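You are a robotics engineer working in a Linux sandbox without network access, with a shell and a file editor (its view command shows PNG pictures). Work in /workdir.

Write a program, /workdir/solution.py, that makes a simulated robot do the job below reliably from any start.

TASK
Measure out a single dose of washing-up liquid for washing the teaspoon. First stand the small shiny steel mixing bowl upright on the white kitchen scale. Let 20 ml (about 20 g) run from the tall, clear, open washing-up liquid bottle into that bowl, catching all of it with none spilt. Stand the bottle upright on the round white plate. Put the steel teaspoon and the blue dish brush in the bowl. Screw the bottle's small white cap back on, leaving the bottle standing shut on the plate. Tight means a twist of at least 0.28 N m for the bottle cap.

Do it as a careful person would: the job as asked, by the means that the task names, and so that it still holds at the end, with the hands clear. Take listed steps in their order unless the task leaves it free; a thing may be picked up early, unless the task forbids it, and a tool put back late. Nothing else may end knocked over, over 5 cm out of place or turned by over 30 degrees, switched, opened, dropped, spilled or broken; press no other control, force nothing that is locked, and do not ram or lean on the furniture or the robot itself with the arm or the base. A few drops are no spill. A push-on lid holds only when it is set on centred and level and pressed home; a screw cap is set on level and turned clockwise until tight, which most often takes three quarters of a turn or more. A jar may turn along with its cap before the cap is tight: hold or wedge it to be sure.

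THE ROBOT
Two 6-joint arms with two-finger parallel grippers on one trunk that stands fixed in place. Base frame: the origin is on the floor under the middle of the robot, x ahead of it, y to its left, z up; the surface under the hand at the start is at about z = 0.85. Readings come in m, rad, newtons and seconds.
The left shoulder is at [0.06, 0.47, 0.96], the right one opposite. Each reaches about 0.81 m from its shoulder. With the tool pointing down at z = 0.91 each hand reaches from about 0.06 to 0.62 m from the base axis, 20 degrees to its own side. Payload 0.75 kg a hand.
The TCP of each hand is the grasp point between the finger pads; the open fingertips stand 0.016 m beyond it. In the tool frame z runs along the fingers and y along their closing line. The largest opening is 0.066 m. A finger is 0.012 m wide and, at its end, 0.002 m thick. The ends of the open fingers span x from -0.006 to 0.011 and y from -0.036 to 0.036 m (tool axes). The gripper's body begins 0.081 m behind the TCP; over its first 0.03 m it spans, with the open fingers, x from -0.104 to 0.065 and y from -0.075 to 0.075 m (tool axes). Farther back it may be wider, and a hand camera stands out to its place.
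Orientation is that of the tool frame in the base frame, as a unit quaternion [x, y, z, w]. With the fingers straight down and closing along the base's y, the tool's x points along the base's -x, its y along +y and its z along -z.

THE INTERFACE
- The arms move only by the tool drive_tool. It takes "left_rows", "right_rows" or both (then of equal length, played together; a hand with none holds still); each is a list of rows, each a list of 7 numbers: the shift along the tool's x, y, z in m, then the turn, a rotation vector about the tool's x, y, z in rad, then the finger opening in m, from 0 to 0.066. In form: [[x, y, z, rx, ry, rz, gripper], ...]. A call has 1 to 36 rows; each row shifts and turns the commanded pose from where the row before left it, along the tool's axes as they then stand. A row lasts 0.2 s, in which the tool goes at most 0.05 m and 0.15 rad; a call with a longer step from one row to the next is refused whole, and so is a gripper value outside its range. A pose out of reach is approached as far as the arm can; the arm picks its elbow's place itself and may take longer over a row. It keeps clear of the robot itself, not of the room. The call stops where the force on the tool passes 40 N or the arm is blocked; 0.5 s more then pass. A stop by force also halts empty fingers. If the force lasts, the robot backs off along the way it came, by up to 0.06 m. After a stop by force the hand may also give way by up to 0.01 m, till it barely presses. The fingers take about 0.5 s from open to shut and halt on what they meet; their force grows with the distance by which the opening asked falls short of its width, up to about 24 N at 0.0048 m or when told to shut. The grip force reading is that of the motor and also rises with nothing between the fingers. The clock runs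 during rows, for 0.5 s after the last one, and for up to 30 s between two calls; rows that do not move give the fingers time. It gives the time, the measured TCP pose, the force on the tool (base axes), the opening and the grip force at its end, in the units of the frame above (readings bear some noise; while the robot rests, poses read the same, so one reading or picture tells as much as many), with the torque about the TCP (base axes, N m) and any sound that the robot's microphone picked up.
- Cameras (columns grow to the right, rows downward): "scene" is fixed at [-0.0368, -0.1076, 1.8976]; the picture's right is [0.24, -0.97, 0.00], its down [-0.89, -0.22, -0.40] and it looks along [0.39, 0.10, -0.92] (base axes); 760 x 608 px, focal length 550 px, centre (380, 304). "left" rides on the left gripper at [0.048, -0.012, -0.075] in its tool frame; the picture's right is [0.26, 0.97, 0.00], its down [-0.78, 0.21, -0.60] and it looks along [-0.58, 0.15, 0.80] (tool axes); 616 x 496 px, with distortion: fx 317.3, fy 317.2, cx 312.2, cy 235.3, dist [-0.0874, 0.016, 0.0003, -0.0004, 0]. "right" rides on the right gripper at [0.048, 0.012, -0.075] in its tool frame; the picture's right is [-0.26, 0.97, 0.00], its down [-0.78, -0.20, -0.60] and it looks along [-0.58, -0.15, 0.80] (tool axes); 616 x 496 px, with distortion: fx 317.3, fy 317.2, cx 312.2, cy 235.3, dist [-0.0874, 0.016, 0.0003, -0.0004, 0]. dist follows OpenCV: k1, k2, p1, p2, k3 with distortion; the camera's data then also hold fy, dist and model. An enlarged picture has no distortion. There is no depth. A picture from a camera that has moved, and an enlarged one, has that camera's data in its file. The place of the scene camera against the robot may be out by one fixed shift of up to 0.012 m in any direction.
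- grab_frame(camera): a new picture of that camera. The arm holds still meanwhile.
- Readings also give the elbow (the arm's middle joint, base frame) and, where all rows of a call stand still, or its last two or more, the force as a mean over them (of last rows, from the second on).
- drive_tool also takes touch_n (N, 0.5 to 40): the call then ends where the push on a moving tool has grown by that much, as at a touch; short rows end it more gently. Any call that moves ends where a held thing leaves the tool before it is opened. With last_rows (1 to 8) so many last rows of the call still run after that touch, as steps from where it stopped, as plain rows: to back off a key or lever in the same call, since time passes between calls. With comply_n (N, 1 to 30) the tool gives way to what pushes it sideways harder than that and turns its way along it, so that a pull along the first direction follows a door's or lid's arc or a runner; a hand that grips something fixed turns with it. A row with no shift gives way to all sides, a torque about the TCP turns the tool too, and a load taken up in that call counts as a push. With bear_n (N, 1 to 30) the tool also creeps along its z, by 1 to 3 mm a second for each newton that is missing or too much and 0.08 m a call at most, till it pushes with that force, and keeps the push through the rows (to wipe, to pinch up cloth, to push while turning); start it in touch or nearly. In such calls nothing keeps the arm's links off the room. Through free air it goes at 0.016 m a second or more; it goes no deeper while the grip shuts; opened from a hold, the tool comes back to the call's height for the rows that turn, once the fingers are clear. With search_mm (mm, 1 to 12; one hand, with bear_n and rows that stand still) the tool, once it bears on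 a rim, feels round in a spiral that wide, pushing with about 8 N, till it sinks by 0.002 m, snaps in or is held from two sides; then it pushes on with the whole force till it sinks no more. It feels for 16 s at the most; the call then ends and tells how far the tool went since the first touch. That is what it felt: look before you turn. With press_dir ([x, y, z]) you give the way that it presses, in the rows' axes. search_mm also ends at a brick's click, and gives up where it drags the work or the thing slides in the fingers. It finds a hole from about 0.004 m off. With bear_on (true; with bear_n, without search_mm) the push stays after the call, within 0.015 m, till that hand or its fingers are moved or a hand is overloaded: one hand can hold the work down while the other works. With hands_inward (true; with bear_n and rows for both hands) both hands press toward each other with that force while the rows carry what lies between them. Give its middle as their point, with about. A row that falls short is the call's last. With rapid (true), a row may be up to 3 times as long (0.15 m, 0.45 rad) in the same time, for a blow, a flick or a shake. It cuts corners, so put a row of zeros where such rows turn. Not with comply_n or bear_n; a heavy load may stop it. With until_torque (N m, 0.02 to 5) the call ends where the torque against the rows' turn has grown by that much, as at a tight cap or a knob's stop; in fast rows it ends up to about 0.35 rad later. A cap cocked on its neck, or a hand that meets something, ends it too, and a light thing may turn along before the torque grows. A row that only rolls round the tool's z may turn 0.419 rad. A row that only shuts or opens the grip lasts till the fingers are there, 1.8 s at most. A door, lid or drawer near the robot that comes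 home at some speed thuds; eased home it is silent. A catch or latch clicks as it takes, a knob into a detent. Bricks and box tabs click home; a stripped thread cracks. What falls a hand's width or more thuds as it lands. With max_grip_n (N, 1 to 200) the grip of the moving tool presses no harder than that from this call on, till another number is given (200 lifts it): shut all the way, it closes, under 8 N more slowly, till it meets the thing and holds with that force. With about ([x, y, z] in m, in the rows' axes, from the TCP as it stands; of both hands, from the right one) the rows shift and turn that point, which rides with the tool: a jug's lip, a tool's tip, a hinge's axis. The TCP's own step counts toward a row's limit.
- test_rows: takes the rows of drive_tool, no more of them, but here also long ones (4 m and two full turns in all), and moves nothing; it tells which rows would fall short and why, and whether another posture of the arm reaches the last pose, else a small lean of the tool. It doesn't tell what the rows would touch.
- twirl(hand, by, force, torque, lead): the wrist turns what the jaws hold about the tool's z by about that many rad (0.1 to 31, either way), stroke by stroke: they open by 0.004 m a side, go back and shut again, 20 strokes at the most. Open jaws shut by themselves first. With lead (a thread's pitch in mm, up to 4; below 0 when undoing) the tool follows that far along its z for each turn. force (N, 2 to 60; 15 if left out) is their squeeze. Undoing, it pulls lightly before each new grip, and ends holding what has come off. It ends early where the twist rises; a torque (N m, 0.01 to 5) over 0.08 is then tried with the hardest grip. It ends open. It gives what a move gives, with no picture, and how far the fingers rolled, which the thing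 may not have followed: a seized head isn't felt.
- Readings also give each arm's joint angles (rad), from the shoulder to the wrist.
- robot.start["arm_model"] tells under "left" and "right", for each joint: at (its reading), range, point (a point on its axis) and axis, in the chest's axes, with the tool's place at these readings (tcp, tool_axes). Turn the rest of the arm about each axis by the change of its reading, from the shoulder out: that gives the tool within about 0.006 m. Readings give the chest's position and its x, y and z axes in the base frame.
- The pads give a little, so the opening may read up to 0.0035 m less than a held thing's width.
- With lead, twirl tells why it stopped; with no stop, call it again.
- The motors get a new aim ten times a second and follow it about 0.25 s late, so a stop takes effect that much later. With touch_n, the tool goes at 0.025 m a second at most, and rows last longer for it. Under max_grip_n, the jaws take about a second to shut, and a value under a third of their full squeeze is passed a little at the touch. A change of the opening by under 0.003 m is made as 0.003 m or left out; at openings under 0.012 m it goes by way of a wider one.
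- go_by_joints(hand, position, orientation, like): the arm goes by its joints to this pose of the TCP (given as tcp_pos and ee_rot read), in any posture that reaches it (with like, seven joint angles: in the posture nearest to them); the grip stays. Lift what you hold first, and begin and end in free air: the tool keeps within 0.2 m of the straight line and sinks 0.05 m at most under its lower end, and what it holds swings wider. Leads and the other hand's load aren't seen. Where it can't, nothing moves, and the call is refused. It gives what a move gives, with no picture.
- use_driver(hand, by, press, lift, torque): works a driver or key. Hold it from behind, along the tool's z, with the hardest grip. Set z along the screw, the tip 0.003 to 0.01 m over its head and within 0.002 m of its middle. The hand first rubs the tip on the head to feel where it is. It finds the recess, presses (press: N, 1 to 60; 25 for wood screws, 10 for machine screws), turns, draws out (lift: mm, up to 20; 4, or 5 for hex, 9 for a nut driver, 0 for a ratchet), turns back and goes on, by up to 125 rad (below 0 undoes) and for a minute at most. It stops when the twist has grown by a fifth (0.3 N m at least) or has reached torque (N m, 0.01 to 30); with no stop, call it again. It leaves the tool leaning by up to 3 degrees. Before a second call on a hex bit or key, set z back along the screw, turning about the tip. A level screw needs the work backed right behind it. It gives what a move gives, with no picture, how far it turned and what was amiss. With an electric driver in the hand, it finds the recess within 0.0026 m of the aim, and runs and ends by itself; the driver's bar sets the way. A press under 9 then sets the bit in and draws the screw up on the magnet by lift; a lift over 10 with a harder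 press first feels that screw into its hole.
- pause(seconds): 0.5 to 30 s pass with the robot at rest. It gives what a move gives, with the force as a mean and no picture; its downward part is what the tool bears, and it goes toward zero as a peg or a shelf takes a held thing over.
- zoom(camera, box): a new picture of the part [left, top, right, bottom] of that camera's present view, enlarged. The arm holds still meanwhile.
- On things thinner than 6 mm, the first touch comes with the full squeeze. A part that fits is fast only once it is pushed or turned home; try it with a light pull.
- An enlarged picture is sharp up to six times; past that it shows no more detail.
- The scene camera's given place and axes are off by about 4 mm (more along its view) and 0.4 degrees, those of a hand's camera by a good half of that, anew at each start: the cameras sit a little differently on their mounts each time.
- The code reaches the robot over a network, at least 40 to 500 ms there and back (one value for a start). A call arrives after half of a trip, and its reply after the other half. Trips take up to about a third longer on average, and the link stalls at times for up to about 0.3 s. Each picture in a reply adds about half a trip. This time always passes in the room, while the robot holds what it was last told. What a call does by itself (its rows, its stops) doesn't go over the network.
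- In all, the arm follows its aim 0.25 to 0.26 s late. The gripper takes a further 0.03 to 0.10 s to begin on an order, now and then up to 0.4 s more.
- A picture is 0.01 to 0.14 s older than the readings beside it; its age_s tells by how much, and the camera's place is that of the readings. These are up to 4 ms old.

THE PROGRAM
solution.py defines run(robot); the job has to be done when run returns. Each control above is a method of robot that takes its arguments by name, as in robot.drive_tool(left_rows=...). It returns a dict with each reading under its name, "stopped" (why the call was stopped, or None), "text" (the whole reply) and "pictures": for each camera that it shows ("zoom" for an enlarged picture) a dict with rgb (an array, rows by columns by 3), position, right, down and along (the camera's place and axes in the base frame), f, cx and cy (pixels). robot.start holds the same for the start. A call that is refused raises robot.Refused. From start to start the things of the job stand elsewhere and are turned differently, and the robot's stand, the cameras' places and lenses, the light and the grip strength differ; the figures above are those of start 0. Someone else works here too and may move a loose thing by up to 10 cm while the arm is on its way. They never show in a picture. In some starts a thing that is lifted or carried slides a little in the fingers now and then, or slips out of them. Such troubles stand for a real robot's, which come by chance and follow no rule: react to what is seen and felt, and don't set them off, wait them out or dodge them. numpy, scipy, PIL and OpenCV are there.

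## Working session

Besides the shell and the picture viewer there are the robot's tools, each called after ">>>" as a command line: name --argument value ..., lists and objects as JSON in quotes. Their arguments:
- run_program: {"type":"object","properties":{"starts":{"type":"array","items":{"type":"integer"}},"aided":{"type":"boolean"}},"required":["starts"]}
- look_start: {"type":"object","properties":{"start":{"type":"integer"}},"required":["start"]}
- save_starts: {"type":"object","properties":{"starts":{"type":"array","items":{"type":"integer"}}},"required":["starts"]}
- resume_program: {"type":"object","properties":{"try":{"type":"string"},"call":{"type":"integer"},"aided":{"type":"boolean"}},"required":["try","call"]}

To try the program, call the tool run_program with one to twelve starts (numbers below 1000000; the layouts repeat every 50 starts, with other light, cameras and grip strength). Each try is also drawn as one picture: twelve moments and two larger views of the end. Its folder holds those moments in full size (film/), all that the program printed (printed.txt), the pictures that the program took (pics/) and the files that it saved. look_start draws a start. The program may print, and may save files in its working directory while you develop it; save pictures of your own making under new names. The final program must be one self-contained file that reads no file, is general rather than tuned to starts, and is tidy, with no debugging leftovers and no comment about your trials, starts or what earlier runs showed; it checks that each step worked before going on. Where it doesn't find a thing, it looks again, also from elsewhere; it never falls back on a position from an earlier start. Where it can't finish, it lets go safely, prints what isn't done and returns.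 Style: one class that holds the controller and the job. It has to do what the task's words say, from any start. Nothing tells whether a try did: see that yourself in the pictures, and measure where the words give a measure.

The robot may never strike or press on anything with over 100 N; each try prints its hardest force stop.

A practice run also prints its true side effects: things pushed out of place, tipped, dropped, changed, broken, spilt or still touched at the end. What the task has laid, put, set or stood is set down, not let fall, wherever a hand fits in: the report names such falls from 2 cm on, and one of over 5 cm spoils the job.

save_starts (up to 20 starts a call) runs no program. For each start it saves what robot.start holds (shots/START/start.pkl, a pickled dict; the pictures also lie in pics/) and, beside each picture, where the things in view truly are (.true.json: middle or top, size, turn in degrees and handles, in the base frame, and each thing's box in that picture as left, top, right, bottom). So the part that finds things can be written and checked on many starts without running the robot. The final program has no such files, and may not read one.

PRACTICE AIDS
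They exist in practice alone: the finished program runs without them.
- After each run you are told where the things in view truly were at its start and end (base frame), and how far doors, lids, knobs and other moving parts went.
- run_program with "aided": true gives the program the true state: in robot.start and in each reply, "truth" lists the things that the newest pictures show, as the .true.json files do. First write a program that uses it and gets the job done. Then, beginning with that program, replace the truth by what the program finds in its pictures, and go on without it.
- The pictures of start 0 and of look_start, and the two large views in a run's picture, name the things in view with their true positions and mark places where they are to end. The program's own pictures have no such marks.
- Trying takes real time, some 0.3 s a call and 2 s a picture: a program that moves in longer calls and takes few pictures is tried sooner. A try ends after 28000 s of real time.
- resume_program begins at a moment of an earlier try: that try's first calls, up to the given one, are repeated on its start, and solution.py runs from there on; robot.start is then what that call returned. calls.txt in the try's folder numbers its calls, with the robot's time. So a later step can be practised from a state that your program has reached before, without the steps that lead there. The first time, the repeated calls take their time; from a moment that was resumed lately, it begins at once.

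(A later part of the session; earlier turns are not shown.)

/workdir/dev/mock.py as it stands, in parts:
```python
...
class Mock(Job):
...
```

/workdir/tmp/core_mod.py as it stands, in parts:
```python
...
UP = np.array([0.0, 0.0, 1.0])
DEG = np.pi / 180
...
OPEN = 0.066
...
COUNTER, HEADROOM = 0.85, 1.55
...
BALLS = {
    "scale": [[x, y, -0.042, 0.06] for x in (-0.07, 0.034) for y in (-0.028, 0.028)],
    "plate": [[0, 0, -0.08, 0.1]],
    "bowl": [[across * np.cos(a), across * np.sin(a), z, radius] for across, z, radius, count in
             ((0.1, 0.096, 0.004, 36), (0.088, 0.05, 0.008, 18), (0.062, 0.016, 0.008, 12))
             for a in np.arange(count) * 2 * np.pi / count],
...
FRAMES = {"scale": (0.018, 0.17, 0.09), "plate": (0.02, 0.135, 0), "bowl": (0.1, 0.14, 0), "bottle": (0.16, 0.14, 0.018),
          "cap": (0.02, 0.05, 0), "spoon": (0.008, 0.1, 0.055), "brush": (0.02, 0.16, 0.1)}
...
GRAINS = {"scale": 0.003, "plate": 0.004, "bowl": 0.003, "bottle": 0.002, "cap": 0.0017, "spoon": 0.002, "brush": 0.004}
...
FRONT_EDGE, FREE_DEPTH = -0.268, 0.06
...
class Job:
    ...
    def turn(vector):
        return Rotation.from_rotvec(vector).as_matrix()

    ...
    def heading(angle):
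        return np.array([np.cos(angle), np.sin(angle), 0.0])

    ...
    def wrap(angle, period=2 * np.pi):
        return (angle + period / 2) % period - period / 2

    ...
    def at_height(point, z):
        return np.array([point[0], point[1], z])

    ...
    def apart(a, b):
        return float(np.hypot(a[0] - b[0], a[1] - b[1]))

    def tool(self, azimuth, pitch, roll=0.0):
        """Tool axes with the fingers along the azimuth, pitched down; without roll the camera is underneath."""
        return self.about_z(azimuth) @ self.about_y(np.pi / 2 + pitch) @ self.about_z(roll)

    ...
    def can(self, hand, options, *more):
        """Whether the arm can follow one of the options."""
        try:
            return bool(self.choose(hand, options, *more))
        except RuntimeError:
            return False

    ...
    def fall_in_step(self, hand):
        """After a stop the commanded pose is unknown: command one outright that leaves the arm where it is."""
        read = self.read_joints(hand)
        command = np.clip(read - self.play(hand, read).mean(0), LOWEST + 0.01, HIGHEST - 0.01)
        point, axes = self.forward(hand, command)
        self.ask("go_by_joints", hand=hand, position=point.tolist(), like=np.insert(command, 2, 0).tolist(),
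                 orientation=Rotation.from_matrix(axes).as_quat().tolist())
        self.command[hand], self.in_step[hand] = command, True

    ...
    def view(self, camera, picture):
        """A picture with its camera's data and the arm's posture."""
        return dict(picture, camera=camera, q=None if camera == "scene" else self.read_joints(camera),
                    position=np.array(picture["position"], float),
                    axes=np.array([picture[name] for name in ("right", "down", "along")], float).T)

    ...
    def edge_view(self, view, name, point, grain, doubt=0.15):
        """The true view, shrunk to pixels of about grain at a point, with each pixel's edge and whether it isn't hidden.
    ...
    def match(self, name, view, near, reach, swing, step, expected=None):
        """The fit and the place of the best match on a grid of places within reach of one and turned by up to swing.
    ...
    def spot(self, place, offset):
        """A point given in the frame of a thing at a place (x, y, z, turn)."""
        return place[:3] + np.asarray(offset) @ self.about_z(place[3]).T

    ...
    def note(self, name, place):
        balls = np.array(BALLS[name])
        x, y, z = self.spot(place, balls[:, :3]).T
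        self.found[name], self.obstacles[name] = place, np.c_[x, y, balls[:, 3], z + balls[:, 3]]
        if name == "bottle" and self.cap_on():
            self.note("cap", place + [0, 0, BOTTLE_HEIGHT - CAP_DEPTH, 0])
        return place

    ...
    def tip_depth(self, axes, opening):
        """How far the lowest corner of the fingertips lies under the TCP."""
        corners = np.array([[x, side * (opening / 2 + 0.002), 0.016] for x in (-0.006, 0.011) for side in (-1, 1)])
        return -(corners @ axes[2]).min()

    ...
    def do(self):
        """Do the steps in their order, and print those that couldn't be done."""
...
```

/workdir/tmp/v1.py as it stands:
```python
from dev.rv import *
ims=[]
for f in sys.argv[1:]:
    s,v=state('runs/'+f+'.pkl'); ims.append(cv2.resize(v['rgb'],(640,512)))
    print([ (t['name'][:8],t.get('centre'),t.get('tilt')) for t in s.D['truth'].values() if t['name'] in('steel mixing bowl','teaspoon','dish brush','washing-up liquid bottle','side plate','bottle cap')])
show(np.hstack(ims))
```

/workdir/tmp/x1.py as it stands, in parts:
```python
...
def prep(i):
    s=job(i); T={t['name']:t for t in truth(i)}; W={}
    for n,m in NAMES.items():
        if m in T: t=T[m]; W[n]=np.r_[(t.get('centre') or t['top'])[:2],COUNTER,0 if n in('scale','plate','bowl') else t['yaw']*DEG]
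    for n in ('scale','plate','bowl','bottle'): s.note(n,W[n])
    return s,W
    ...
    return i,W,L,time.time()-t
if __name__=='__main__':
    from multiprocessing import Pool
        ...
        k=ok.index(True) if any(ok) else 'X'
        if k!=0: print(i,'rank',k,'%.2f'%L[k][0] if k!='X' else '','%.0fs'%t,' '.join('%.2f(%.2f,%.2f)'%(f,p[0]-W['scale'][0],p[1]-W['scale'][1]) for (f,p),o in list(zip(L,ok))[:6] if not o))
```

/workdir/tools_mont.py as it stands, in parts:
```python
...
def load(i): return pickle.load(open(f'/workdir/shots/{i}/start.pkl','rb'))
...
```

View /workdir/tmp/m.png

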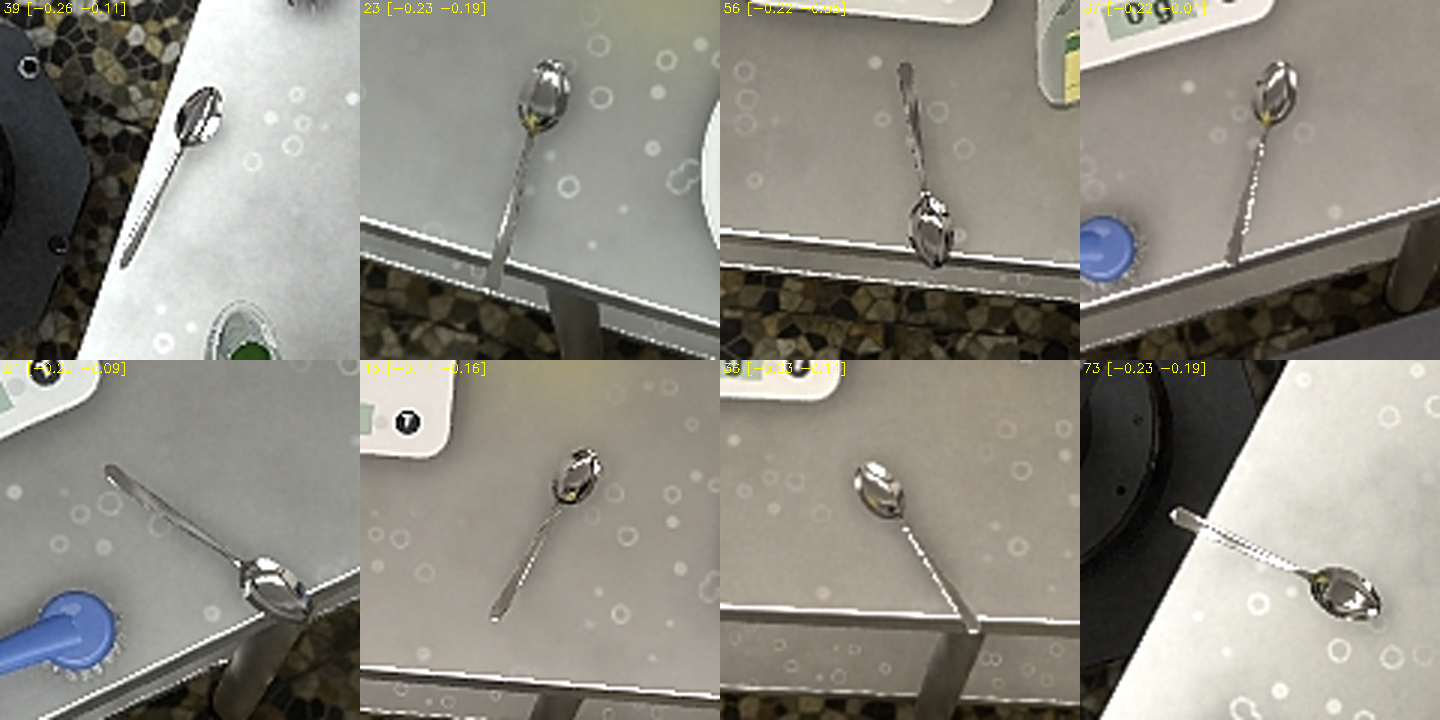

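```bash
cd /workdir && cat > tmp/x3.py <<'EOF'
from tmp.x1 import *
def two(i):
    s,W=prep(i); name='spoon'; view=s.cameras['scene']
    if 'brush' in W: s.note('brush',W['brush'])
    edges = s.edge_view(view, name, np.array([0.48, view["position"][1], COUNTER + FRAMES[name][0]]), GRAINS[name],1)
    front=W['scale'][0]+FRONT_EDGE
    tiles = itertools.product(np.arange(front+0.033, front+0.42, 0.066), np.arange(-0.69, 0.56, 0.066))
    L=[s.match(name, edges, np.array([x, y, COUNTER, 0]), 0.033, np.pi, 1.5 * GRAINS[name]) for x, y in tiles]
    return i,W,L
if __name__=='__main__':
    from multiprocessing import Pool
    with Pool(2) as p: R=p.map(two,[15,17,23,24,36,39,56,60,65,73,79,87,89,74,86,6])
    s=job(0)
    for i,W,L in R:
        L=sorted(L,key=lambda m:0.3*m[1][0]-m[0])
        ok=[s.apart(p,W['spoon'])<0.025 and abs(s.wrap(p[3]-W['spoon'][3]))<0.3 for f,p in L]
        k=ok.index(True) if any(ok) else 'X'
        print(i,'rank',k,'%.2f'%L[k][0] if k!='X' else '',' '.join('%.2f(%.2f,%.2f)'%(f,p[0]-W['scale'][0],p[1]-W['scale'][1]) for (f,p),o in list(zip(L,ok))[:6] if not o))
EOF
time timeout 570 ./py tmp/x3.py
```

```text
15 rank 0 0.42 0.41(0.04,0.42) 0.38(0.04,0.40) 0.30(-0.21,-0.14) 0.36(0.05,-0.33) 0.26(-0.22,-0.13)
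17 rank 0 0.43 0.46(0.03,0.42) 0.35(-0.25,-0.39) 0.30(-0.23,-0.42) 0.30(-0.19,-0.01) 0.39(0.13,-0.16)
23 rank 0 0.37 0.37(-0.17,-0.27) 0.34(-0.10,0.10) 0.29(-0.22,-0.28) 0.26(-0.27,-0.76) 0.31(-0.10,0.10)
24 rank 0 0.37 0.42(0.03,0.40) 0.31(-0.27,-0.41) 0.37(0.03,-0.34) 0.35(-0.00,0.41) 0.36(0.04,-0.33)
36 rank 0 0.37 0.44(0.04,0.41) 0.35(-0.22,-0.50) 0.32(-0.18,-0.51) 0.28(-0.27,-0.46) 0.36(0.06,-0.10)
39 rank 0 0.49 0.34(-0.14,0.06) 0.33(-0.14,0.06) 0.36(0.09,-0.45) 0.35(0.09,-0.45)
56 rank 0 0.36 0.42(0.04,0.41) 0.31(-0.27,-0.12) 0.31(-0.27,-0.02) 0.30(-0.27,-0.64) 0.29(-0.27,-0.74)
60 rank 0 0.41 0.42(0.03,0.43) 0.29(-0.26,-0.73) 0.38(0.09,-0.37) 0.36(0.04,0.38)
65 rank 0 0.40 0.41(0.03,0.41) 0.38(-0.00,0.41) 0.37(0.03,-0.32) 0.28(-0.27,-0.44) 0.37(0.08,-0.55)
73 rank 0 0.41 0.32(-0.26,-0.65) 0.32(-0.27,-0.27) 0.32(-0.26,-0.61) 0.31(-0.26,-0.51) 0.31(-0.27,0.29)
79 rank 0 0.47 0.31(-0.27,0.09) 0.34(-0.15,0.19) 0.33(-0.14,0.04) 0.38(0.01,0.44) 0.32(-0.16,0.20)
87 rank 0 0.40 0.44(0.05,0.42) 0.33(-0.27,0.28) 0.33(-0.27,0.26) 0.32(-0.27,0.46) 0.31(-0.27,-0.14)
89 rank 0 0.42 0.31(-0.26,-0.72) 0.30(-0.26,-0.70) 0.27(-0.27,-0.13) 0.27(-0.27,0.03) 0.26(-0.27,-0.18)
74 rank 0 0.56 0.44(0.01,0.42) 0.34(-0.19,0.23) 0.33(-0.20,-0.07) 0.33(-0.18,0.28) 0.32(-0.20,-0.07)
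86 rank 0 0.42 0.38(0.03,0.43) 0.28(-0.27,-0.25) 0.28(-0.27,-0.10) 0.27(-0.27,-0.53) 0.38(0.13,-0.17)
6 rank 0 0.49 0.34(-0.27,-0.71) 0.33(-0.27,0.02) 0.32(-0.25,-0.06) 0.32(-0.27,0.24) 0.31(-0.27,0.16)
real	0m49.647s
user	1m37.111s
sys	0m0.254s
```

```bash
cd /workdir && cat > tmp/x4.py <<'EOF'
from dev.rv import *
R=pickle.load(open('tmp/w8.pkl','rb'))
for n in ('spoon','bottle','bowl','plate','cap','brush'):
    T=sorted([r for r in R if r[1]==n and r[3]==1 and (r[2]=='scene' or r[4])],key=lambda r:r[5][1])[:7]
    F=sorted([r for r in R if r[1]==n and r[3]==0 and r[4]],key=lambda r:-r[5][1])[:7]
    print(n); 
    for r in T: print('  T',r[0],r[4],np.round(r[5],2))
    for r in F: print('  F',r[0],r[4],np.round(r[5],2))
EOF
./py tmp/x4.py; ./py tmp/v1.py 023_start24/v106_left 023_start24/v096_right 023_start24/v104_left 023_start24/v056_scene
```

```text
spoon
  T 022_start68/v235_scene.pkl False [0.32 0.17 0.1 ]
  T 021_start18/v245_scene.pkl False [0.36 0.21 0.13]
  T 023_start36/v251_scene.pkl False [0.46 0.46 0.46]
  T 023_start24/v106_left.pkl True [0.47 0.47 0.47]
  T 023_start21/v272_scene.pkl True [0.51 0.5  0.48]
  T 021_start32/v260_scene.pkl False [0.5 0.5 0.5]
  T 023_start36/v062_scene.pkl True [0.59 0.59 0.59]
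  F 023_start15/v054_scene.pkl True [0.55 0.42 0.32]
  F /021_start8/v273_right.pkl True [0.46 0.42 0.37]
  F 022_start24/v058_scene.pkl True [0.41 0.41 0.41]
  F 022_start24/v565_right.pkl True [0.51 0.41 0.32]
  F 023_start24/v336_right.pkl True [0.52 0.41 0.32]
  F 023_start21/v378_right.pkl True [0.51 0.41 0.32]
  F 023_start21/v382_right.pkl True [0.54 0.41 0.31]
bottle
  T /021_start8/v408_scene.pkl False [0.43 0.28 0.19]
  T 021_start67/v295_scene.pkl False [0.33 0.28 0.23]
  T /021_start8/v328_scene.pkl False [0.45 0.29 0.19]
  T /022_start7/v295_scene.pkl False [0.33 0.29 0.25]
  T 022_start11/v012_scene.pkl True [0.3 0.3 0.3]
  T /022_start8/v276_scene.pkl False [0.49 0.31 0.2 ]
  T 023_start24/v535_scene.pkl False [0.37 0.31 0.25]
  F 022_start24/v739_right.pkl True [0.53 0.45 0.37]
  F 022_start24/v688_right.pkl True [0.51 0.43 0.34]
  F 022_start24/v525_right.pkl True [0.51 0.42 0.34]
  F 022_start24/v323_right.pkl True [0.48 0.41 0.33]
  F 022_start24/v418_right.pkl True [0.49 0.4  0.33]
  F 022_start24/v834_right.pkl True [0.47 0.39 0.31]
  F 022_start24/v369_right.pkl True [0.46 0.39 0.32]
bowl
  T 022_start24/v628_scene.pkl False [0.52 0.4  0.3 ]
  T 023_start24/v511_scene.pkl False [0.52 0.41 0.31]
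  T /021_start1/v254_scene.pkl False [0.52 0.41 0.32]
  T 023_start36/v292_scene.pkl False [0.52 0.43 0.35]
  T /022_start3/v265_scene.pkl False [0.55 0.47 0.38]
  T 021_start67/v271_scene.pkl True [0.59 0.47 0.37]
  T 023_start36/v266_scene.pkl False [0.56 0.48 0.4 ]
  F 021_start19/v315_right.pkl True [0.3  0.27 0.24]
  F 021_start25/v310_right.pkl True [0.33 0.27 0.21]
  F 021_start25/v324_right.pkl True [0.3  0.26 0.22]
  F 021_start19/v310_right.pkl True [0.06 0.03 0.02]
  F 021_start25/v398_right.pkl True [0. 0. 0.]
  F 021_start25/v473_right.pkl True [0. 0. 0.]
plate
  T 022_start24/v143_scene.pkl True [0.73 0.48 0.32]
  T 023_start15/v237_scene.pkl False [0.73 0.48 0.33]
  T 022_start36/v008_scene.pkl True [0.52 0.52 0.52]
  T 023_start36/v008_scene.pkl True [0.52 0.52 0.52]
  T 023_start21/v057_scene.pkl False [0.52 0.52 0.52]
  T /022_start3/v205_scene.pkl False [0.58 0.54 0.48]
  T /021_start0/v058_scene.pkl False [0.56 0.56 0.56]
cap
  T 021_start67/v055_scene.pkl True [0. 0. 0.]
  T 021_start28/v484_right.pkl True [0.26 0.15 0.09]
  T 021_start28/v413_right.pkl True [0.29 0.16 0.1 ]
  T 022_start11/v442_scene.pkl False [0.61 0.61 0.61]
  T 021_start32/v400_scene.pkl False [0.62 0.62 0.62]
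  T 022_start10/v387_scene.pkl False [0.64 0.64 0.64]
  T /023_start2/v437_scene.pkl False [0.64 0.64 0.64]
  F 021_start28/v389_right.pkl True [0.27 0.18 0.13]
  F 021_start28/v386_right.pkl True [0.28 0.15 0.09]
  F 021_start67/v056_scene.pkl True [0. 0. 0.]
brush
  T 022_start11/v086_right.pkl True [0.39 0.19 0.11]
  T 022_start11/v321_scene.pkl False [0.59 0.59 0.59]
  T 022_start11/v113_left.pkl True [0.66 0.61 0.56]
  T 022_start25/v269_scene.pkl False [0.63 0.63 0.63]
  T 021_start25/v279_scene.pkl False [0.64 0.64 0.64]
  T /023_start2/v052_scene.pkl True [0.64 0.64 0.64]
  T 021_start25/v441_scene.pkl False [0.65 0.65 0.65]
[('steel mi', [0.51, 0.28, 0.9], 0), ('washing-', [0.593, -0.101, 0.997], 0), ('side pla', [0.394, -0.283, 0.86], 0), ('teaspoon', [0.341, -0.024, 0.857], 0), ('dish bru', [0.331, 0.161, 0.87], 0)]
[('steel mi', [0.51, 0.28, 0.9], 0), ('washing-', [0.593, -0.101, 0.997], 0), ('side pla', [0.394, -0.283, 0.86], 0), ('teaspoon', [0.341, -0.024, 0.857], 0), ('dish bru', [0.331, 0.161, 0.87], 0)]
[('steel mi', [0.51, 0.28, 0.9], 0), ('washing-', [0.593, -0.101, 0.997], 0), ('side pla', [0.394, -0.283, 0.86], 0), ('teaspoon', [0.341, -0.024, 0.857], 0), ('dish bru', [0.331, 0.161, 0.87], 0)]
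[('steel mi', [0.51, 0.28, 0.9], 0), ('washing-', [0.593, -0.101, 0.997], 0), ('side pla', [0.394, -0.283, 0.86], 0), ('teaspoon', [0.341, -0.024, 0.857], 0), ('dish bru', [0.331, 0.161, 0.87], 0)]
```

```bash
cd /workdir && cat dev/mock.py dev/off.py; grep -n "STEP\|spoon\|MISHAP\|choose\|fingers" runs/023_start21/log.txt | sed -n '/put_spoon_in/,/put_brush_in/p' | cut -c1-220 | head -50
```

```text
"""kinematic mock: checks that the planning works on the saved layouts"""
from dev.off import *
import traceback
NAMES={'scale':'kitchen scale pan','plate':'side plate','bowl':'steel mixing bowl','bottle':'washing-up liquid bottle','cap':'bottle cap','spoon':'teaspoon','brush':'dish brush'}
WIDTH={'bowl':0.0104,'bottle':0.04,'cap':0.032,'spoon':0.005,'brush':0.016,'neck':0.012}
class Mock(Job):
    def __init__(s,i,shake=0):
        super().__init__(NoRobot(load(i))); s.W={}; s.rep=[]; s.nrows=0; s.w=173; s.target=None; s.elbow={}; s.dead=False; s.stepname=''
        T={t['name']:t for t in truth(i)}
        for n,m in NAMES.items():
            if m in T: t=T[m]; s.W[n]=np.r_[(t.get('centre') or t['top'])[:2],COUNTER,0 if n in('scale','plate','bowl','cap') else t['yaw']*DEG]
        s.W['cap']=s.W['scale']+[0,-0.3,0,0]
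        if shake:
            g=np.random.default_rng(i+100*shake); n=['bowl','bottle','cap','spoon','brush','plate'][g.integers(6)]
            for _ in range(200):
                p=s.W[n]+np.r_[g.uniform(.04,.1)*s.heading(g.uniform(0,6.3)),0]; b=np.array(BALLS[n]); c=s.spot(p,b[:,:3])
                ok=p[0]>s.W['scale'][0]+FRONT_EDGE+(.05 if n in('bowl','plate') else .02) and (c[:,0]+b[:,3]).max()<s.W['scale'][0]+.09
                for m in s.W:
                    if m!=n: o=np.array(BALLS[m]); d=s.spot(s.W[m],o[:,:3]); ok&=(np.linalg.norm(c[:,None,:2]-d[:,:2],axis=2)-b[:,3:]-o[:,3]).min()>0.01 and s.apart(p,s.W[m])>.05
                if ok: s.W[n]=p; s.rep.append('moved:'+n); break
    def ask(s,c,**k): return {'stopped':None}
    def fall_in_step(s,h): pass
    def roll(s,h,a,**k): s.drive(h,[s.joints(h)+[0,0,0,0,0,a]])
    def drive(s,h,path,free=True,caution=1,after=None):
        q=path[-1]; s.nrows+=len(path)+4; s.reading[h+'_joint angles']=np.insert(q,2,0); s.reading[h+'_tcp_pos']=s.forward(h,q)[0]
        s.reading['right_ft_torque']=[0,0,0.08+np.clip(s.joints('right')[5]-1.4,0,.37)]
        e=min(p[2] for p in path); k=s.stepname
        s.elbow[k]=min(s.elbow.get(k,9),e)
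    def settle(s,*a,**k): pass
    def fingers(s,h,o):
        s.grip[h]=o=min(o,OPEN); s.reading[h+'_finger_gap']=o
    def grasp(s,h,n): s.grip[h]=0; s.reading[h+'_finger_gap']=WIDTH[n]
    def lower(s,h,p,R,*a,**k): s.move(h,(p-(CAP_DEPTH*UP if k else 0),R)); return True
    def approach(s,h,n,*a,**k): s.target=n; return super().approach(h,n,*a,**k)
    def grab(s,c): return None
    def enlarge(s,*a): return None
    def draw_map(s): pass
    def calibrate(s,h): pass
    def note(s,n,p): s.W[n]=p; return super().note(n,p)
    def search(s,n,v): return 1,s.W[n]
    def locate(s,n,v,near): return 1,s.W[n]
    def weigh(s,v,last=None): s.w+=5; return s.w
    def find_mouth(s,m,axes): return m
    def find_held_cap(s): return s.held['right'][1]
    def turn_bottle(s,y): s.rep.append('TURN'); super().turn_bottle(y)
    def slide_plate(s,t): s.rep.append('SLIDE%.0f'%(100*s.apart(t,s.found['plate']))); super().slide_plate(t)
    def drag_plate(s,t): s.rep.append('DRAG%.0f'%(100*s.apart(t,s.found['plate']))); super().drag_plate(t)
    def travel(s,h,g,*a):
        t=time.time(); n=s.nrows; super().travel(h,g,*a)
        if time.time()-t>1.5 or s.nrows-n>90: s.rep.append('(route %s %.0fs %d rows)'%(traceback.extract_stack()[-2].name,time.time()-t,s.nrows-n))
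    def choose(s,h,options,touch=(),*a,**k):
        options=list(options); t=time.time(); q,poses=super().choose(h,options,touch,*a,**k); path=s.trace(h,poses,q); room=s.clearance(h,path,touch)
        c=next(c for c,p in options if p is poses)-min(c for c,p in options); who=traceback.extract_stack()[-2].name; who=s.target if who=='approach' else who
        if who=='bowl' and 'left' in s.held:
            z=s.body(h,path[-1])[:len(s.load[h]),2]-.868; s.rep.append('%s+%.0fmm z%.0f r%.0f'%(s.held[h][0],c/60*1e3,1e3*z.mean(),room*1e3))
        elif room<0.0055 or c>0.9 or time.time()-t>4: s.rep.append('%s(c%.1f r%.0f %.0fs)'%(who,c,room*1e3,time.time()-t))
        return q,poses
    def attempt(s,step):
        s.stepname=step.__name__
        if s.dead or (ONLY and s.stepname not in ONLY+['survey']):
            s.weight=200; return
        try: step()
        except Exception as e:
            s.dead=True; s.rep.append('FAIL in %s: %r @%s'%(step.__name__,e,'>'.join(f.name for f in traceback.extract_tb(e.__traceback__)[1:] if f.name not in('choose','<lambda>'))))
ONLY=os.environ.get('ONLY','').split()
def one(a):
    i,shake=a; s=Mock(i,shake); t=time.time(); s.do()
    return '%2d %3.0fs rows %4d '%(i,time.time()-t,s.nrows)+' '.join(s.rep)+' | '+' '.join('%s %.2f'%(k[:9],e) for k,e in s.elbow.items() if e<0.75)
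if __name__=='__main__':
    from multiprocessing import Pool
    shake=int(os.environ.get('SHAKE',0)); L=list(map(int,sys.argv[1:])) or range(40)
    with Pool(2) as p:
        for r in p.imap(one,[(i,shake) for i in L]): print(r,flush=True)
"""offline helpers: a Job without a robot"""
import sys,glob,pickle,numpy as np,cv2,os,time
sys.path.insert(0,'/workdir')
from tools_mont import load,truth,mont
src=''.join(open(f).read() for f in sorted(glob.glob('/workdir/src/[a-y]_*.py')))
open('/workdir/tmp/core_mod.py','w').write(src); sys.path.insert(0,'/workdir/tmp')
from core_mod import *
np.set_printoptions(precision=4, suppress=True, linewidth=220)
class NoRobot:
    class Refused(Exception): pass
    def __init__(s,start): s.start=start
def job(i=0): return Job(NoRobot(load(i)))
def P(f): return pickle.load(open(f,'rb'))
def show(im,name='m'): cv2.imwrite('/workdir/tmp/%s.png'%name,np.ascontiguousarray(im[...,::-1] if im.ndim==3 else im))
212:[243 369.0 r932] ==== STEP put_spoon_in
213:[244 369.0 r934] LOCATE spoon scene fit 0.63 OK [ 0.3598 -0.0104  0.85    1.0434] moved 0.4 off [9.8 3.6] 0.8 v244_scene.pkl 1.5s
214:[244 369.0 r934]   choose cost 0.87 best 0.00 378 q [ 0.97  0.78  0.85  0.32  1.36 -1.18] room 0.025 0.0s
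216:[247 378.0 r949] LOCATE spoon left fit 0.59 OK [ 0.3598 -0.0112  0.85    1.0515] moved 0.8 off [9.8 2.8] 1.2 v247_left.pkl 0.1s
227:[258 388.5 r969]   fingers 0 l p [ 0.3374 -0.047   0.8662]  q [ 0.97  0.82  0.97  0.34  1.21 -1.22] F [1.5, -0.1, 13.8] T [0.41, 0.18, -0.15] gap 0.0000 25
228:[258 388.5 r969] MISHAP put_spoon_in Traceback (most recent call last):
232:  File "solution.py", line 1490, in put_spoon_in
233:    self.put_in_bowl("spoon", along=-0.04, above=0, slant=30 * DEG, opening=0.025)
246:RuntimeError: the spoon isn't held
248:[259 389.7 r973]   fingers 0.03 l p [ 0.3431 -0.0492  0.8667]  q [ 0.97  0.82  0.97  0.34  1.18 -1.23] F [12.7, -14.0, 12.9] T [0.41, 0.12, -0.15] gap 0.0294 0
251:[261 399.1 r990] ==== STEP put_spoon_in
253:[262 399.1 r991]   choose cost 0.00 best 0.00 4 q [ 0.83  0.06  1.62 -0.03  1.29  0.17] room 0.122 0.0s
257:[270 416.2 r1027] LOCATE spoon scene fit 0.16 LOW [ 0.3734 -0.0288  0.85    1.3366] moved 22.2 off [19.4 64.2] 9.6 v270_scene.pkl 1.4s
258:[270 416.2 r1027] SEARCH spoon scene
259:[272 416.2 r1044] LOCATE spoon scene fit 0.52 OK [ 0.364  -0.0882  0.85    1.1381] moved 3.4 off [10.   4.8] -1.8 v272_scene.pkl 9.9s
260:[273 416.2 r1045] LOCATE spoon scene fit 0.28 LOW [0.6008 0.4924 0.85   1.6785] moved 16.2 off [246.8 585.4] 29.2 v273_scene.pkl 1.3s
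261:[274 416.2 r1046] LOCATE spoon scene fit 0.30 LOW [0.5958 0.4922 0.85   1.5701] moved 3.0 off [241.8 585.2] 23.0 v274_scene.pkl 1.0s
262:[275 416.2 r1047] LOCATE spoon scene fit 0.37 LOW [ 0.2948 -0.681   0.85   -1.567 ] moved 3.2 off [ -59.2 -588. ] -156.8 v275_scene.pkl 1.3s
263:[276 416.2 r1048] LOCATE spoon scene fit 0.32 LOW [ 0.2904 -0.5752  0.85   -1.6324] moved 9.3 off [ -63.6 -482.2] -160.5 v276_scene.pkl 1.2s
264:[276 416.2 r1048]   choose cost 1.88 best 0.00 378 q [ 1.03  0.86  0.77  0.33  1.06 -1.01] room 0.004 0.0s
266:[279 430.5 r1060] LOCATE spoon left fit 0.45 ok [ 0.364  -0.0882  0.85    1.1537] moved 0.0 off [10.   4.8] -0.9 v279_left.pkl 0.1s
276:[289 440.4 r1073]   fingers 0 l p [ 0.3473 -0.1225  0.8675]  q [ 1.03  0.9   0.88  0.37  0.9  -1.06] F [4.7, -8.6, 7.4] T [0.13, 0.24, -0.09] gap 0.0013 32
278:[290 442.3 r1075]   choose cost 2.26 best 2.13 7465 q [ 0.65  0.67  0.91  0.06  0.85 -0.04] room 0.014 0.4s
281:[291 444.5 r1078] MISHAP put_spoon_in Traceback (most recent call last):
285:  File "solution.py", line 1490, in put_spoon_in
286:    self.put_in_bowl("spoon", along=-0.04, above=0, slant=30 * DEG, opening=0.025)
289:    poses = self.approach_bowl("left", self.layings, ["scale", "spoon"])
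302:[292 445.6 r1079]   fingers 0 l p [ 0.4274 -0.0781  1.0275]  q [ 0.91  0.71  0.76  0.26  1.03 -0.71] F [-18.4, 23.9, -8.7] T [-0.23, -0.28, 0.14] gap 0.0000 25
303:[293 446.8 r1080]   fingers 0.03 l p [ 0.4267 -0.0796  1.0282]  q [ 0.91  0.71  0.76  0.27  1.03 -0.72] F [2.9, -3.9, 5.4] T [0.41, 0.15, -0.06] gap 0.0301 0
306:[296 456.3 r1091] ==== STEP put_spoon_in
308:[297 456.3 r1092]   choose cost 0.00 best 0.00 4 q [ 0.83  0.06  1.62 -0.03  1.29  0.17] room 0.122 0.0s
312:[305 473.3 r1115] LOCATE spoon scene fit 0.17 LOW [ 0.4343 -0.059   0.85    1.7554] moved 16.1 off [-7.7 81. ] 174.6 v305_scene.pkl 0.9s
313:[305 473.3 r1115] SEARCH spoon scene
314:[307 473.3 r1125] LOCATE spoon scene fit 0.28 LOW [0.6024 0.4928 0.85   1.6717] moved 14.6 off [160.4 632.8] 169.8 v307_scene.pkl 4.9s
315:[308 473.3 r1126] LOCATE spoon scene fit 0.30 LOW [0.595  0.4922 0.85   1.5565] moved 3.4 off [153.  632.2] 163.2 v308_scene.pkl 1.1s
316:[309 473.3 r1127] LOCATE spoon scene fit 0.38 LOW [ 0.2948 -0.681   0.85   -1.567 ] moved 3.2 off [-147.2 -541. ] -15.8 v309_scene.pkl 1.0s
317:[310 473.3 r1128] LOCATE spoon scene fit 0.33 LOW [ 0.6744 -0.0978  0.85   -1.7002] moved 1.8 off [232.4  42.2] -23.4 v310_scene.pkl 1.1s
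318:[311 473.3 r1129] LOCATE spoon scene fit 0.27 LOW [ 0.6706 -0.472   0.85    1.68  ] moved 3.6 off [ 228.6 -332. ] 170.3 v311_scene.pkl 0.9s
319:[311 473.3 r1129] SEARCH spoon scene
320:[313 473.3 r1139] LOCATE spoon scene fit 0.28 LOW [0.602  0.4924 0.85   1.6717] moved 15.1 off [160.  632.4] 169.8 v313_scene.pkl 5.0s
321:[314 473.3 r1140] LOCATE spoon scene fit 0.31 LOW [0.5978 0.4926 0.85   1.5497] moved 2.5 off [155.8 632.6] 162.8 v314_scene.pkl 1.1s
322:[315 473.3 r1141] LOCATE spoon scene fit 0.38 LOW [ 0.2948 -0.6806  0.85   -1.567 ] moved 3.2 off [-147.2 -540.6] -15.8 v315_scene.pkl 0.9s
323:[316 473.3 r1142] LOCATE spoon scene fit 0.24 LOW [ 0.679  -0.4716  0.85    1.5582] moved 12.0 off [ 237.  -331.6] 163.3 v316_scene.pkl 1.2s
324:[317 473.3 r1143] LOCATE spoon scene fit 0.32 LOW [ 0.6744 -0.0978  0.85   -1.7002] moved 1.8 off [232.4  42.2] -23.4 v317_scene.pkl 1.0s
325:[317 473.3 r1143]   choose cost 0.30 best 0.00 24 q [ 0.85 -0.36  1.69 -0.    1.28  0.  ] room 0.036 0.0s
326:[317 473.3 r1143]   choose cost 0.30 best 0.00 24 q [ 0.85 -0.36  1.69 -0.    1.28  0.  ] room 0.036 0.0s
328:[318 491.3 r1151] SEARCH spoon right
329:[321 492.4 r1163] LOCATE spoon right fit 0.31 LOW [0.3042 0.5238 0.85   2.0169] moved 13.6 off [-137.8  663.8] -170.4 v321_right.pkl 5.4s
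330:[322 492.4 r1164] LOCATE spoon right fit 0.32 LOW [0.3896 0.2934 0.85   2.0845] moved 10.7 off [-52.4 433.4] -166.6 v322_right.pkl 0.9s
331:[323 492.4 r1165] LOCATE spoon right fit 0.55 OK [ 0.6728 -0.413   0.85   -1.703 ] moved 11.9 off [ 230.8 -273. ] -23.6 v323_right.pkl 1.2s
```

```bash
cd /workdir && ONLY="stand_bowl prepare stand_bottle put_spoon_in put_brush_in" timeout 560 ./py dev/mock.py | cut -c1-170; ls runs/023_start36 | grep -v pkl; grep -il "fall\|fell" runs/02[123]*/*.txt | head
```

```text
 0   2s rows  651 TURN spoon+3mm z42 r18 FAIL in put_spoon_in: RuntimeError("the spoon isn't in the bowl") @put_spoon_in>put_in_bowl | 
 1   2s rows  639 DRAG19 spoon(c1.7 r19 0s) spoon+13mm z56 r11 FAIL in put_spoon_in: RuntimeError("the spoon isn't in the bowl") @put_spoon_in>put_in_bowl | 
 2   2s rows  644 DRAG4 spoon+3mm z42 r20 FAIL in put_spoon_in: RuntimeError("the spoon isn't in the bowl") @put_spoon_in>put_in_bowl | 
 3   2s rows  672 DRAG10 spoon(c1.0 r19 0s) spoon+3mm z38 r11 FAIL in put_spoon_in: RuntimeError("the spoon isn't in the bowl") @put_spoon_in>put_in_bowl | put_spoon 0.65
 4   2s rows  657 DRAG10 spoon+1mm z35 r17 FAIL in put_spoon_in: RuntimeError("the spoon isn't in the bowl") @put_spoon_in>put_in_bowl | 
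 5   2s rows  644 DRAG3 spoon+7mm z44 r19 FAIL in put_spoon_in: RuntimeError("the spoon isn't in the bowl") @put_spoon_in>put_in_bowl | 
 6   2s rows  751 DRAG2 TURN spoon+3mm z38 r21 FAIL in put_spoon_in: RuntimeError("the spoon isn't in the bowl") @put_spoon_in>put_in_bowl | 
 7   2s rows  661 DRAG10 spoon+7mm z45 r11 FAIL in put_spoon_in: RuntimeError("the spoon isn't in the bowl") @put_spoon_in>put_in_bowl | 
 8   2s rows  565 spoon+1mm z35 r17 FAIL in put_spoon_in: RuntimeError("the spoon isn't in the bowl") @put_spoon_in>put_in_bowl | 
 9   2s rows  565 spoon+5mm z42 r27 FAIL in put_spoon_in: RuntimeError("the spoon isn't in the bowl") @put_spoon_in>put_in_bowl | 
10   2s rows  671 DRAG9 spoon+15mm z57 r16 FAIL in put_spoon_in: RuntimeError("the spoon isn't in the bowl") @put_spoon_in>put_in_bowl | 
11   2s rows  635 DRAG9 spoon(c1.9 r18 0s) spoon+6mm z44 r9 FAIL in put_spoon_in: RuntimeError("the spoon isn't in the bowl") @put_spoon_in>put_in_bowl | put_spoon 0.74
12   1s rows  649 DRAG2 spoon+3mm z42 r19 FAIL in put_spoon_in: RuntimeError("the spoon isn't in the bowl") @put_spoon_in>put_in_bowl | 
13   2s rows  658 DRAG19 spoon(c0.9 r14 0s) spoon+2mm z57 r8 FAIL in put_spoon_in: RuntimeError("the spoon isn't in the bowl") @put_spoon_in>put_in_bowl | put_spoon 0.62
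14   2s rows  741 DRAG8 TURN spoon+5mm z42 r27 FAIL in put_spoon_in: RuntimeError("the spoon isn't in the bowl") @put_spoon_in>put_in_bowl | 
15   2s rows  660 DRAG7 spoon+0mm z40 r14 FAIL in put_spoon_in: RuntimeError("the spoon isn't in the bowl") @put_spoon_in>put_in_bowl | put_spoon 0.75
16   3s rows  641 DRAG7 spoon+8mm z59 r13 FAIL in put_spoon_in: RuntimeError("the spoon isn't in the bowl") @put_spoon_in>put_in_bowl | 
17   3s rows  664 DRAG6 spoon+11mm z55 r20 FAIL in put_spoon_in: RuntimeError("the spoon isn't in the bowl") @put_spoon_in>put_in_bowl | 
18   2s rows  654 DRAG21 cap(c1.0 r18 0s) spoon(c2.7 r3 0s) spoon+12mm z74 r14 FAIL in put_spoon_in: RuntimeError("the spoon isn't in the bowl") @put_spoon_in>put_in_bowl
19   2s rows  781 DRAG8 TURN spoon+0mm z40 r14 FAIL in put_spoon_in: RuntimeError("the spoon isn't in the bowl") @put_spoon_in>put_in_bowl | put_spoon 0.75
20   2s rows  665 TURN spoon+4mm z42 r20 FAIL in put_spoon_in: RuntimeError("the spoon isn't in the bowl") @put_spoon_in>put_in_bowl | 
21   2s rows  733 DRAG3 TURN spoon+5mm z42 r15 FAIL in put_spoon_in: RuntimeError("the spoon isn't in the bowl") @put_spoon_in>put_in_bowl | 
22   2s rows  629 DRAG5 spoon+7mm z52 r17 FAIL in put_spoon_in: RuntimeError("the spoon isn't in the bowl") @put_spoon_in>put_in_bowl | 
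23   2s rows  636 DRAG2 spoon+3mm z42 r20 FAIL in put_spoon_in: RuntimeError("the spoon isn't in the bowl") @put_spoon_in>put_in_bowl | 
24   2s rows  742 DRAG4 TURN spoon+5mm z46 r17 FAIL in put_spoon_in: RuntimeError("the spoon isn't in the bowl") @put_spoon_in>put_in_bowl | put_spoon 0.63
25   2s rows  661 DRAG18 spoon+20mm z62 r18 FAIL in put_spoon_in: RuntimeError("the spoon isn't in the bowl") @put_spoon_in>put_in_bowl | 
26   2s rows  731 DRAG9 TURN spoon+7mm z52 r17 FAIL in put_spoon_in: RuntimeError("the spoon isn't in the bowl") @put_spoon_in>put_in_bowl | put_spoon 0.73
27   2s rows  667 DRAG15 spoon+3mm z43 r9 FAIL in put_spoon_in: RuntimeError("the spoon isn't in the bowl") @put_spoon_in>put_in_bowl | 
28   2s rows  641 TURN bottle(c1.1 r12 0s) spoon+1mm z40 r17 FAIL in put_spoon_in: RuntimeError("the spoon isn't in the bowl") @put_spoon_in>put_in_bowl | 
29   2s rows  658 DRAG4 spoon(c1.0 r24 0s) spoon+4mm z39 r11 FAIL in put_spoon_in: RuntimeError("the spoon isn't in the bowl") @put_spoon_in>put_in_bowl | put_spoon 0.73
30   2s rows  635 DRAG4 spoon(c1.0 r20 0s) spoon+1mm z36 r16 FAIL in put_spoon_in: RuntimeError("the spoon isn't in the bowl") @put_spoon_in>put_in_bowl | put_spoon 0.75
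31   2s rows  634 DRAG5 spoon+5mm z42 r20 FAIL in put_spoon_in: RuntimeError("the spoon isn't in the bowl") @put_spoon_in>put_in_bowl | 
32   2s rows  597 spoon+2mm z40 r17 FAIL in put_spoon_in: RuntimeError("the spoon isn't in the bowl") @put_spoon_in>put_in_bowl | stand_bot 0.44
33   1s rows  552 spoon+3mm z38 r27 FAIL in put_spoon_in: RuntimeError("the spoon isn't in the bowl") @put_spoon_in>put_in_bowl | 
34   2s rows  646 DRAG8 spoon+13mm z59 r13 FAIL in put_spoon_in: RuntimeError("the spoon isn't in the bowl") @put_spoon_in>put_in_bowl | 
35   2s rows  657 DRAG3 spoon(c1.0 r24 0s) spoon+1mm z36 r16 FAIL in put_spoon_in: RuntimeError("the spoon isn't in the bowl") @put_spoon_in>put_in_bowl | 
36   2s rows  657 DRAG7 spoon(c1.9 r18 0s) spoon+2mm z38 r13 FAIL in put_spoon_in: RuntimeError("the spoon isn't in the bowl") @put_spoon_in>put_in_bowl | 
37   2s rows  665 DRAG11 spoon+11mm z46 r18 FAIL in put_spoon_in: RuntimeError("the spoon isn't in the bowl") @put_spoon_in>put_in_bowl | 
38   2s rows  637 DRAG7 spoon+8mm z48 r13 FAIL in put_spoon_in: RuntimeError("the spoon isn't in the bowl") @put_spoon_in>put_in_bowl | 
39   2s rows  648 DRAG7 spoon+7mm z52 r17 FAIL in put_spoon_in: RuntimeError("the spoon isn't in the bowl") @put_spoon_in>put_in_bowl | 
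calls.txt
film
film.png
log.txt
pics
printed.txt
solution.py
```

```bash
cd /workdir && cat > tmp/x5.py <<'EOF'
from dev.mock import *
import dev.mock as M
M.ONLY[:]=['stand_bowl','prepare','stand_bottle']
def grips(self,thing,inwards=(0,),leans=np.arange(-30,31,10),along=-0.04,above=0,slant=30*DEG,opening=0.025):
    for end, lean, cant, inward in itertools.product((0, np.pi), leans * DEG, np.arange(-24, 25, 6) * DEG, inwards):
        axes = self.tool(thing[3] + end, np.pi / 2 - lean) @ self.turn([cant, 0, 0])
        tips = self.spot(thing, [along + inward, 0, 0.008])
        point = self.at_height(tips - 0.008 * axes[:, 2] - 0.002 * axes[:, 0], COUNTER + above + self.tip_depth(axes, opening))
        cost = abs(lean * np.cos(end) - slant) + 4 * abs(cant) + 1.5 * (end == 0) + 90 * inward
        yield cost, [(point + 0.055 * UP, axes), (point, axes)]
def free(s,n,p):
    b=np.array(BALLS[n]); c=s.spot(p,b[:,:3]); ok=p[0]>s.W['scale'][0]+FRONT_EDGE+.01
    for m in s.W:
        if m!=n: o=np.array(BALLS[m]); d=s.spot(s.W[m],o[:,:3]); ok&=(np.linalg.norm(c[:,None,:2]-d[:,:2],axis=2)-b[:,3:]-o[:,3]).min()>0.005
    return ok
def one(i):
    s=Mock(i); s.do(); g=np.random.default_rng(i); home=s.W['spoon'].copy(); out=[]
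    for k in range(9):
        for _ in range(300):
            p=home+np.r_[g.uniform(.04,.1)*s.heading(g.uniform(0,6.3)),0 if k<5 else g.uniform(-3,3)] if k else home
            if free(s,'spoon',p): break
        s.note('spoon',p); r=[]
        for h,kw in (('left',{}),('left',dict(inwards=(0,.014,.028))),('left',dict(leans=np.arange(-50,51,10))),('right',dict(leans=np.arange(-50,51,10)))):
            s.grip[h]=OPEN; r.append(s.can(h,grips(s,p,**kw),['spoon','counter']))
        out.append((i,k,p,r))
    return out
if __name__=='__main__':
    from multiprocessing import Pool
    with Pool(2) as p: R=sum(p.map(one,range(40)),[])
    import collections
    for name,sel in (('home',lambda k:k==0),('shift',lambda k:0<k<5),('turn',lambda k:k>=5)):
        print(name,collections.Counter(''.join('YN'[not x] for x in r) for i,k,p,r in R if sel(k)))
    print([(i,k,p.round(2)) for i,k,p,r in R if not any(r)])
    print([(i,r) for i,k,p,r in R if k==0 and not r[0]])
EOF
time timeout 560 ./py tmp/x5.py
```

```text
home Counter({'YYYY': 39, 'NYNN': 1})
shift Counter({'YYYY': 145, 'NYNN': 4, 'NNNN': 4, 'NYYY': 3, 'YYYN': 2, 'NYNY': 1, 'NNYY': 1})
turn Counter({'YYYY': 149, 'NYYY': 4, 'YYYN': 2, 'NNNN': 2, 'NYNN': 1, 'NNYY': 1, 'NYNY': 1})
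[(15, 1, array([ 0.43, -0.16,  0.85, -0.45])), (18, 3, array([ 0.42, -0.17,  0.85,  2.34])), (21, 8, array([0.32, 0.05, 0.85, 3.55])), (24, 2, array([ 0.32,  0.01,  0.85, -2.69])), (29, 8, array([ 0.35, -0.12,  0.85,  0.37])), (36, 4, array([ 0.34, -0.13,  0.85,  0.63]))]
[(18, [False, True, False, False])]
real	0m53.172s
user	1m36.998s
sys	0m0.551s
```

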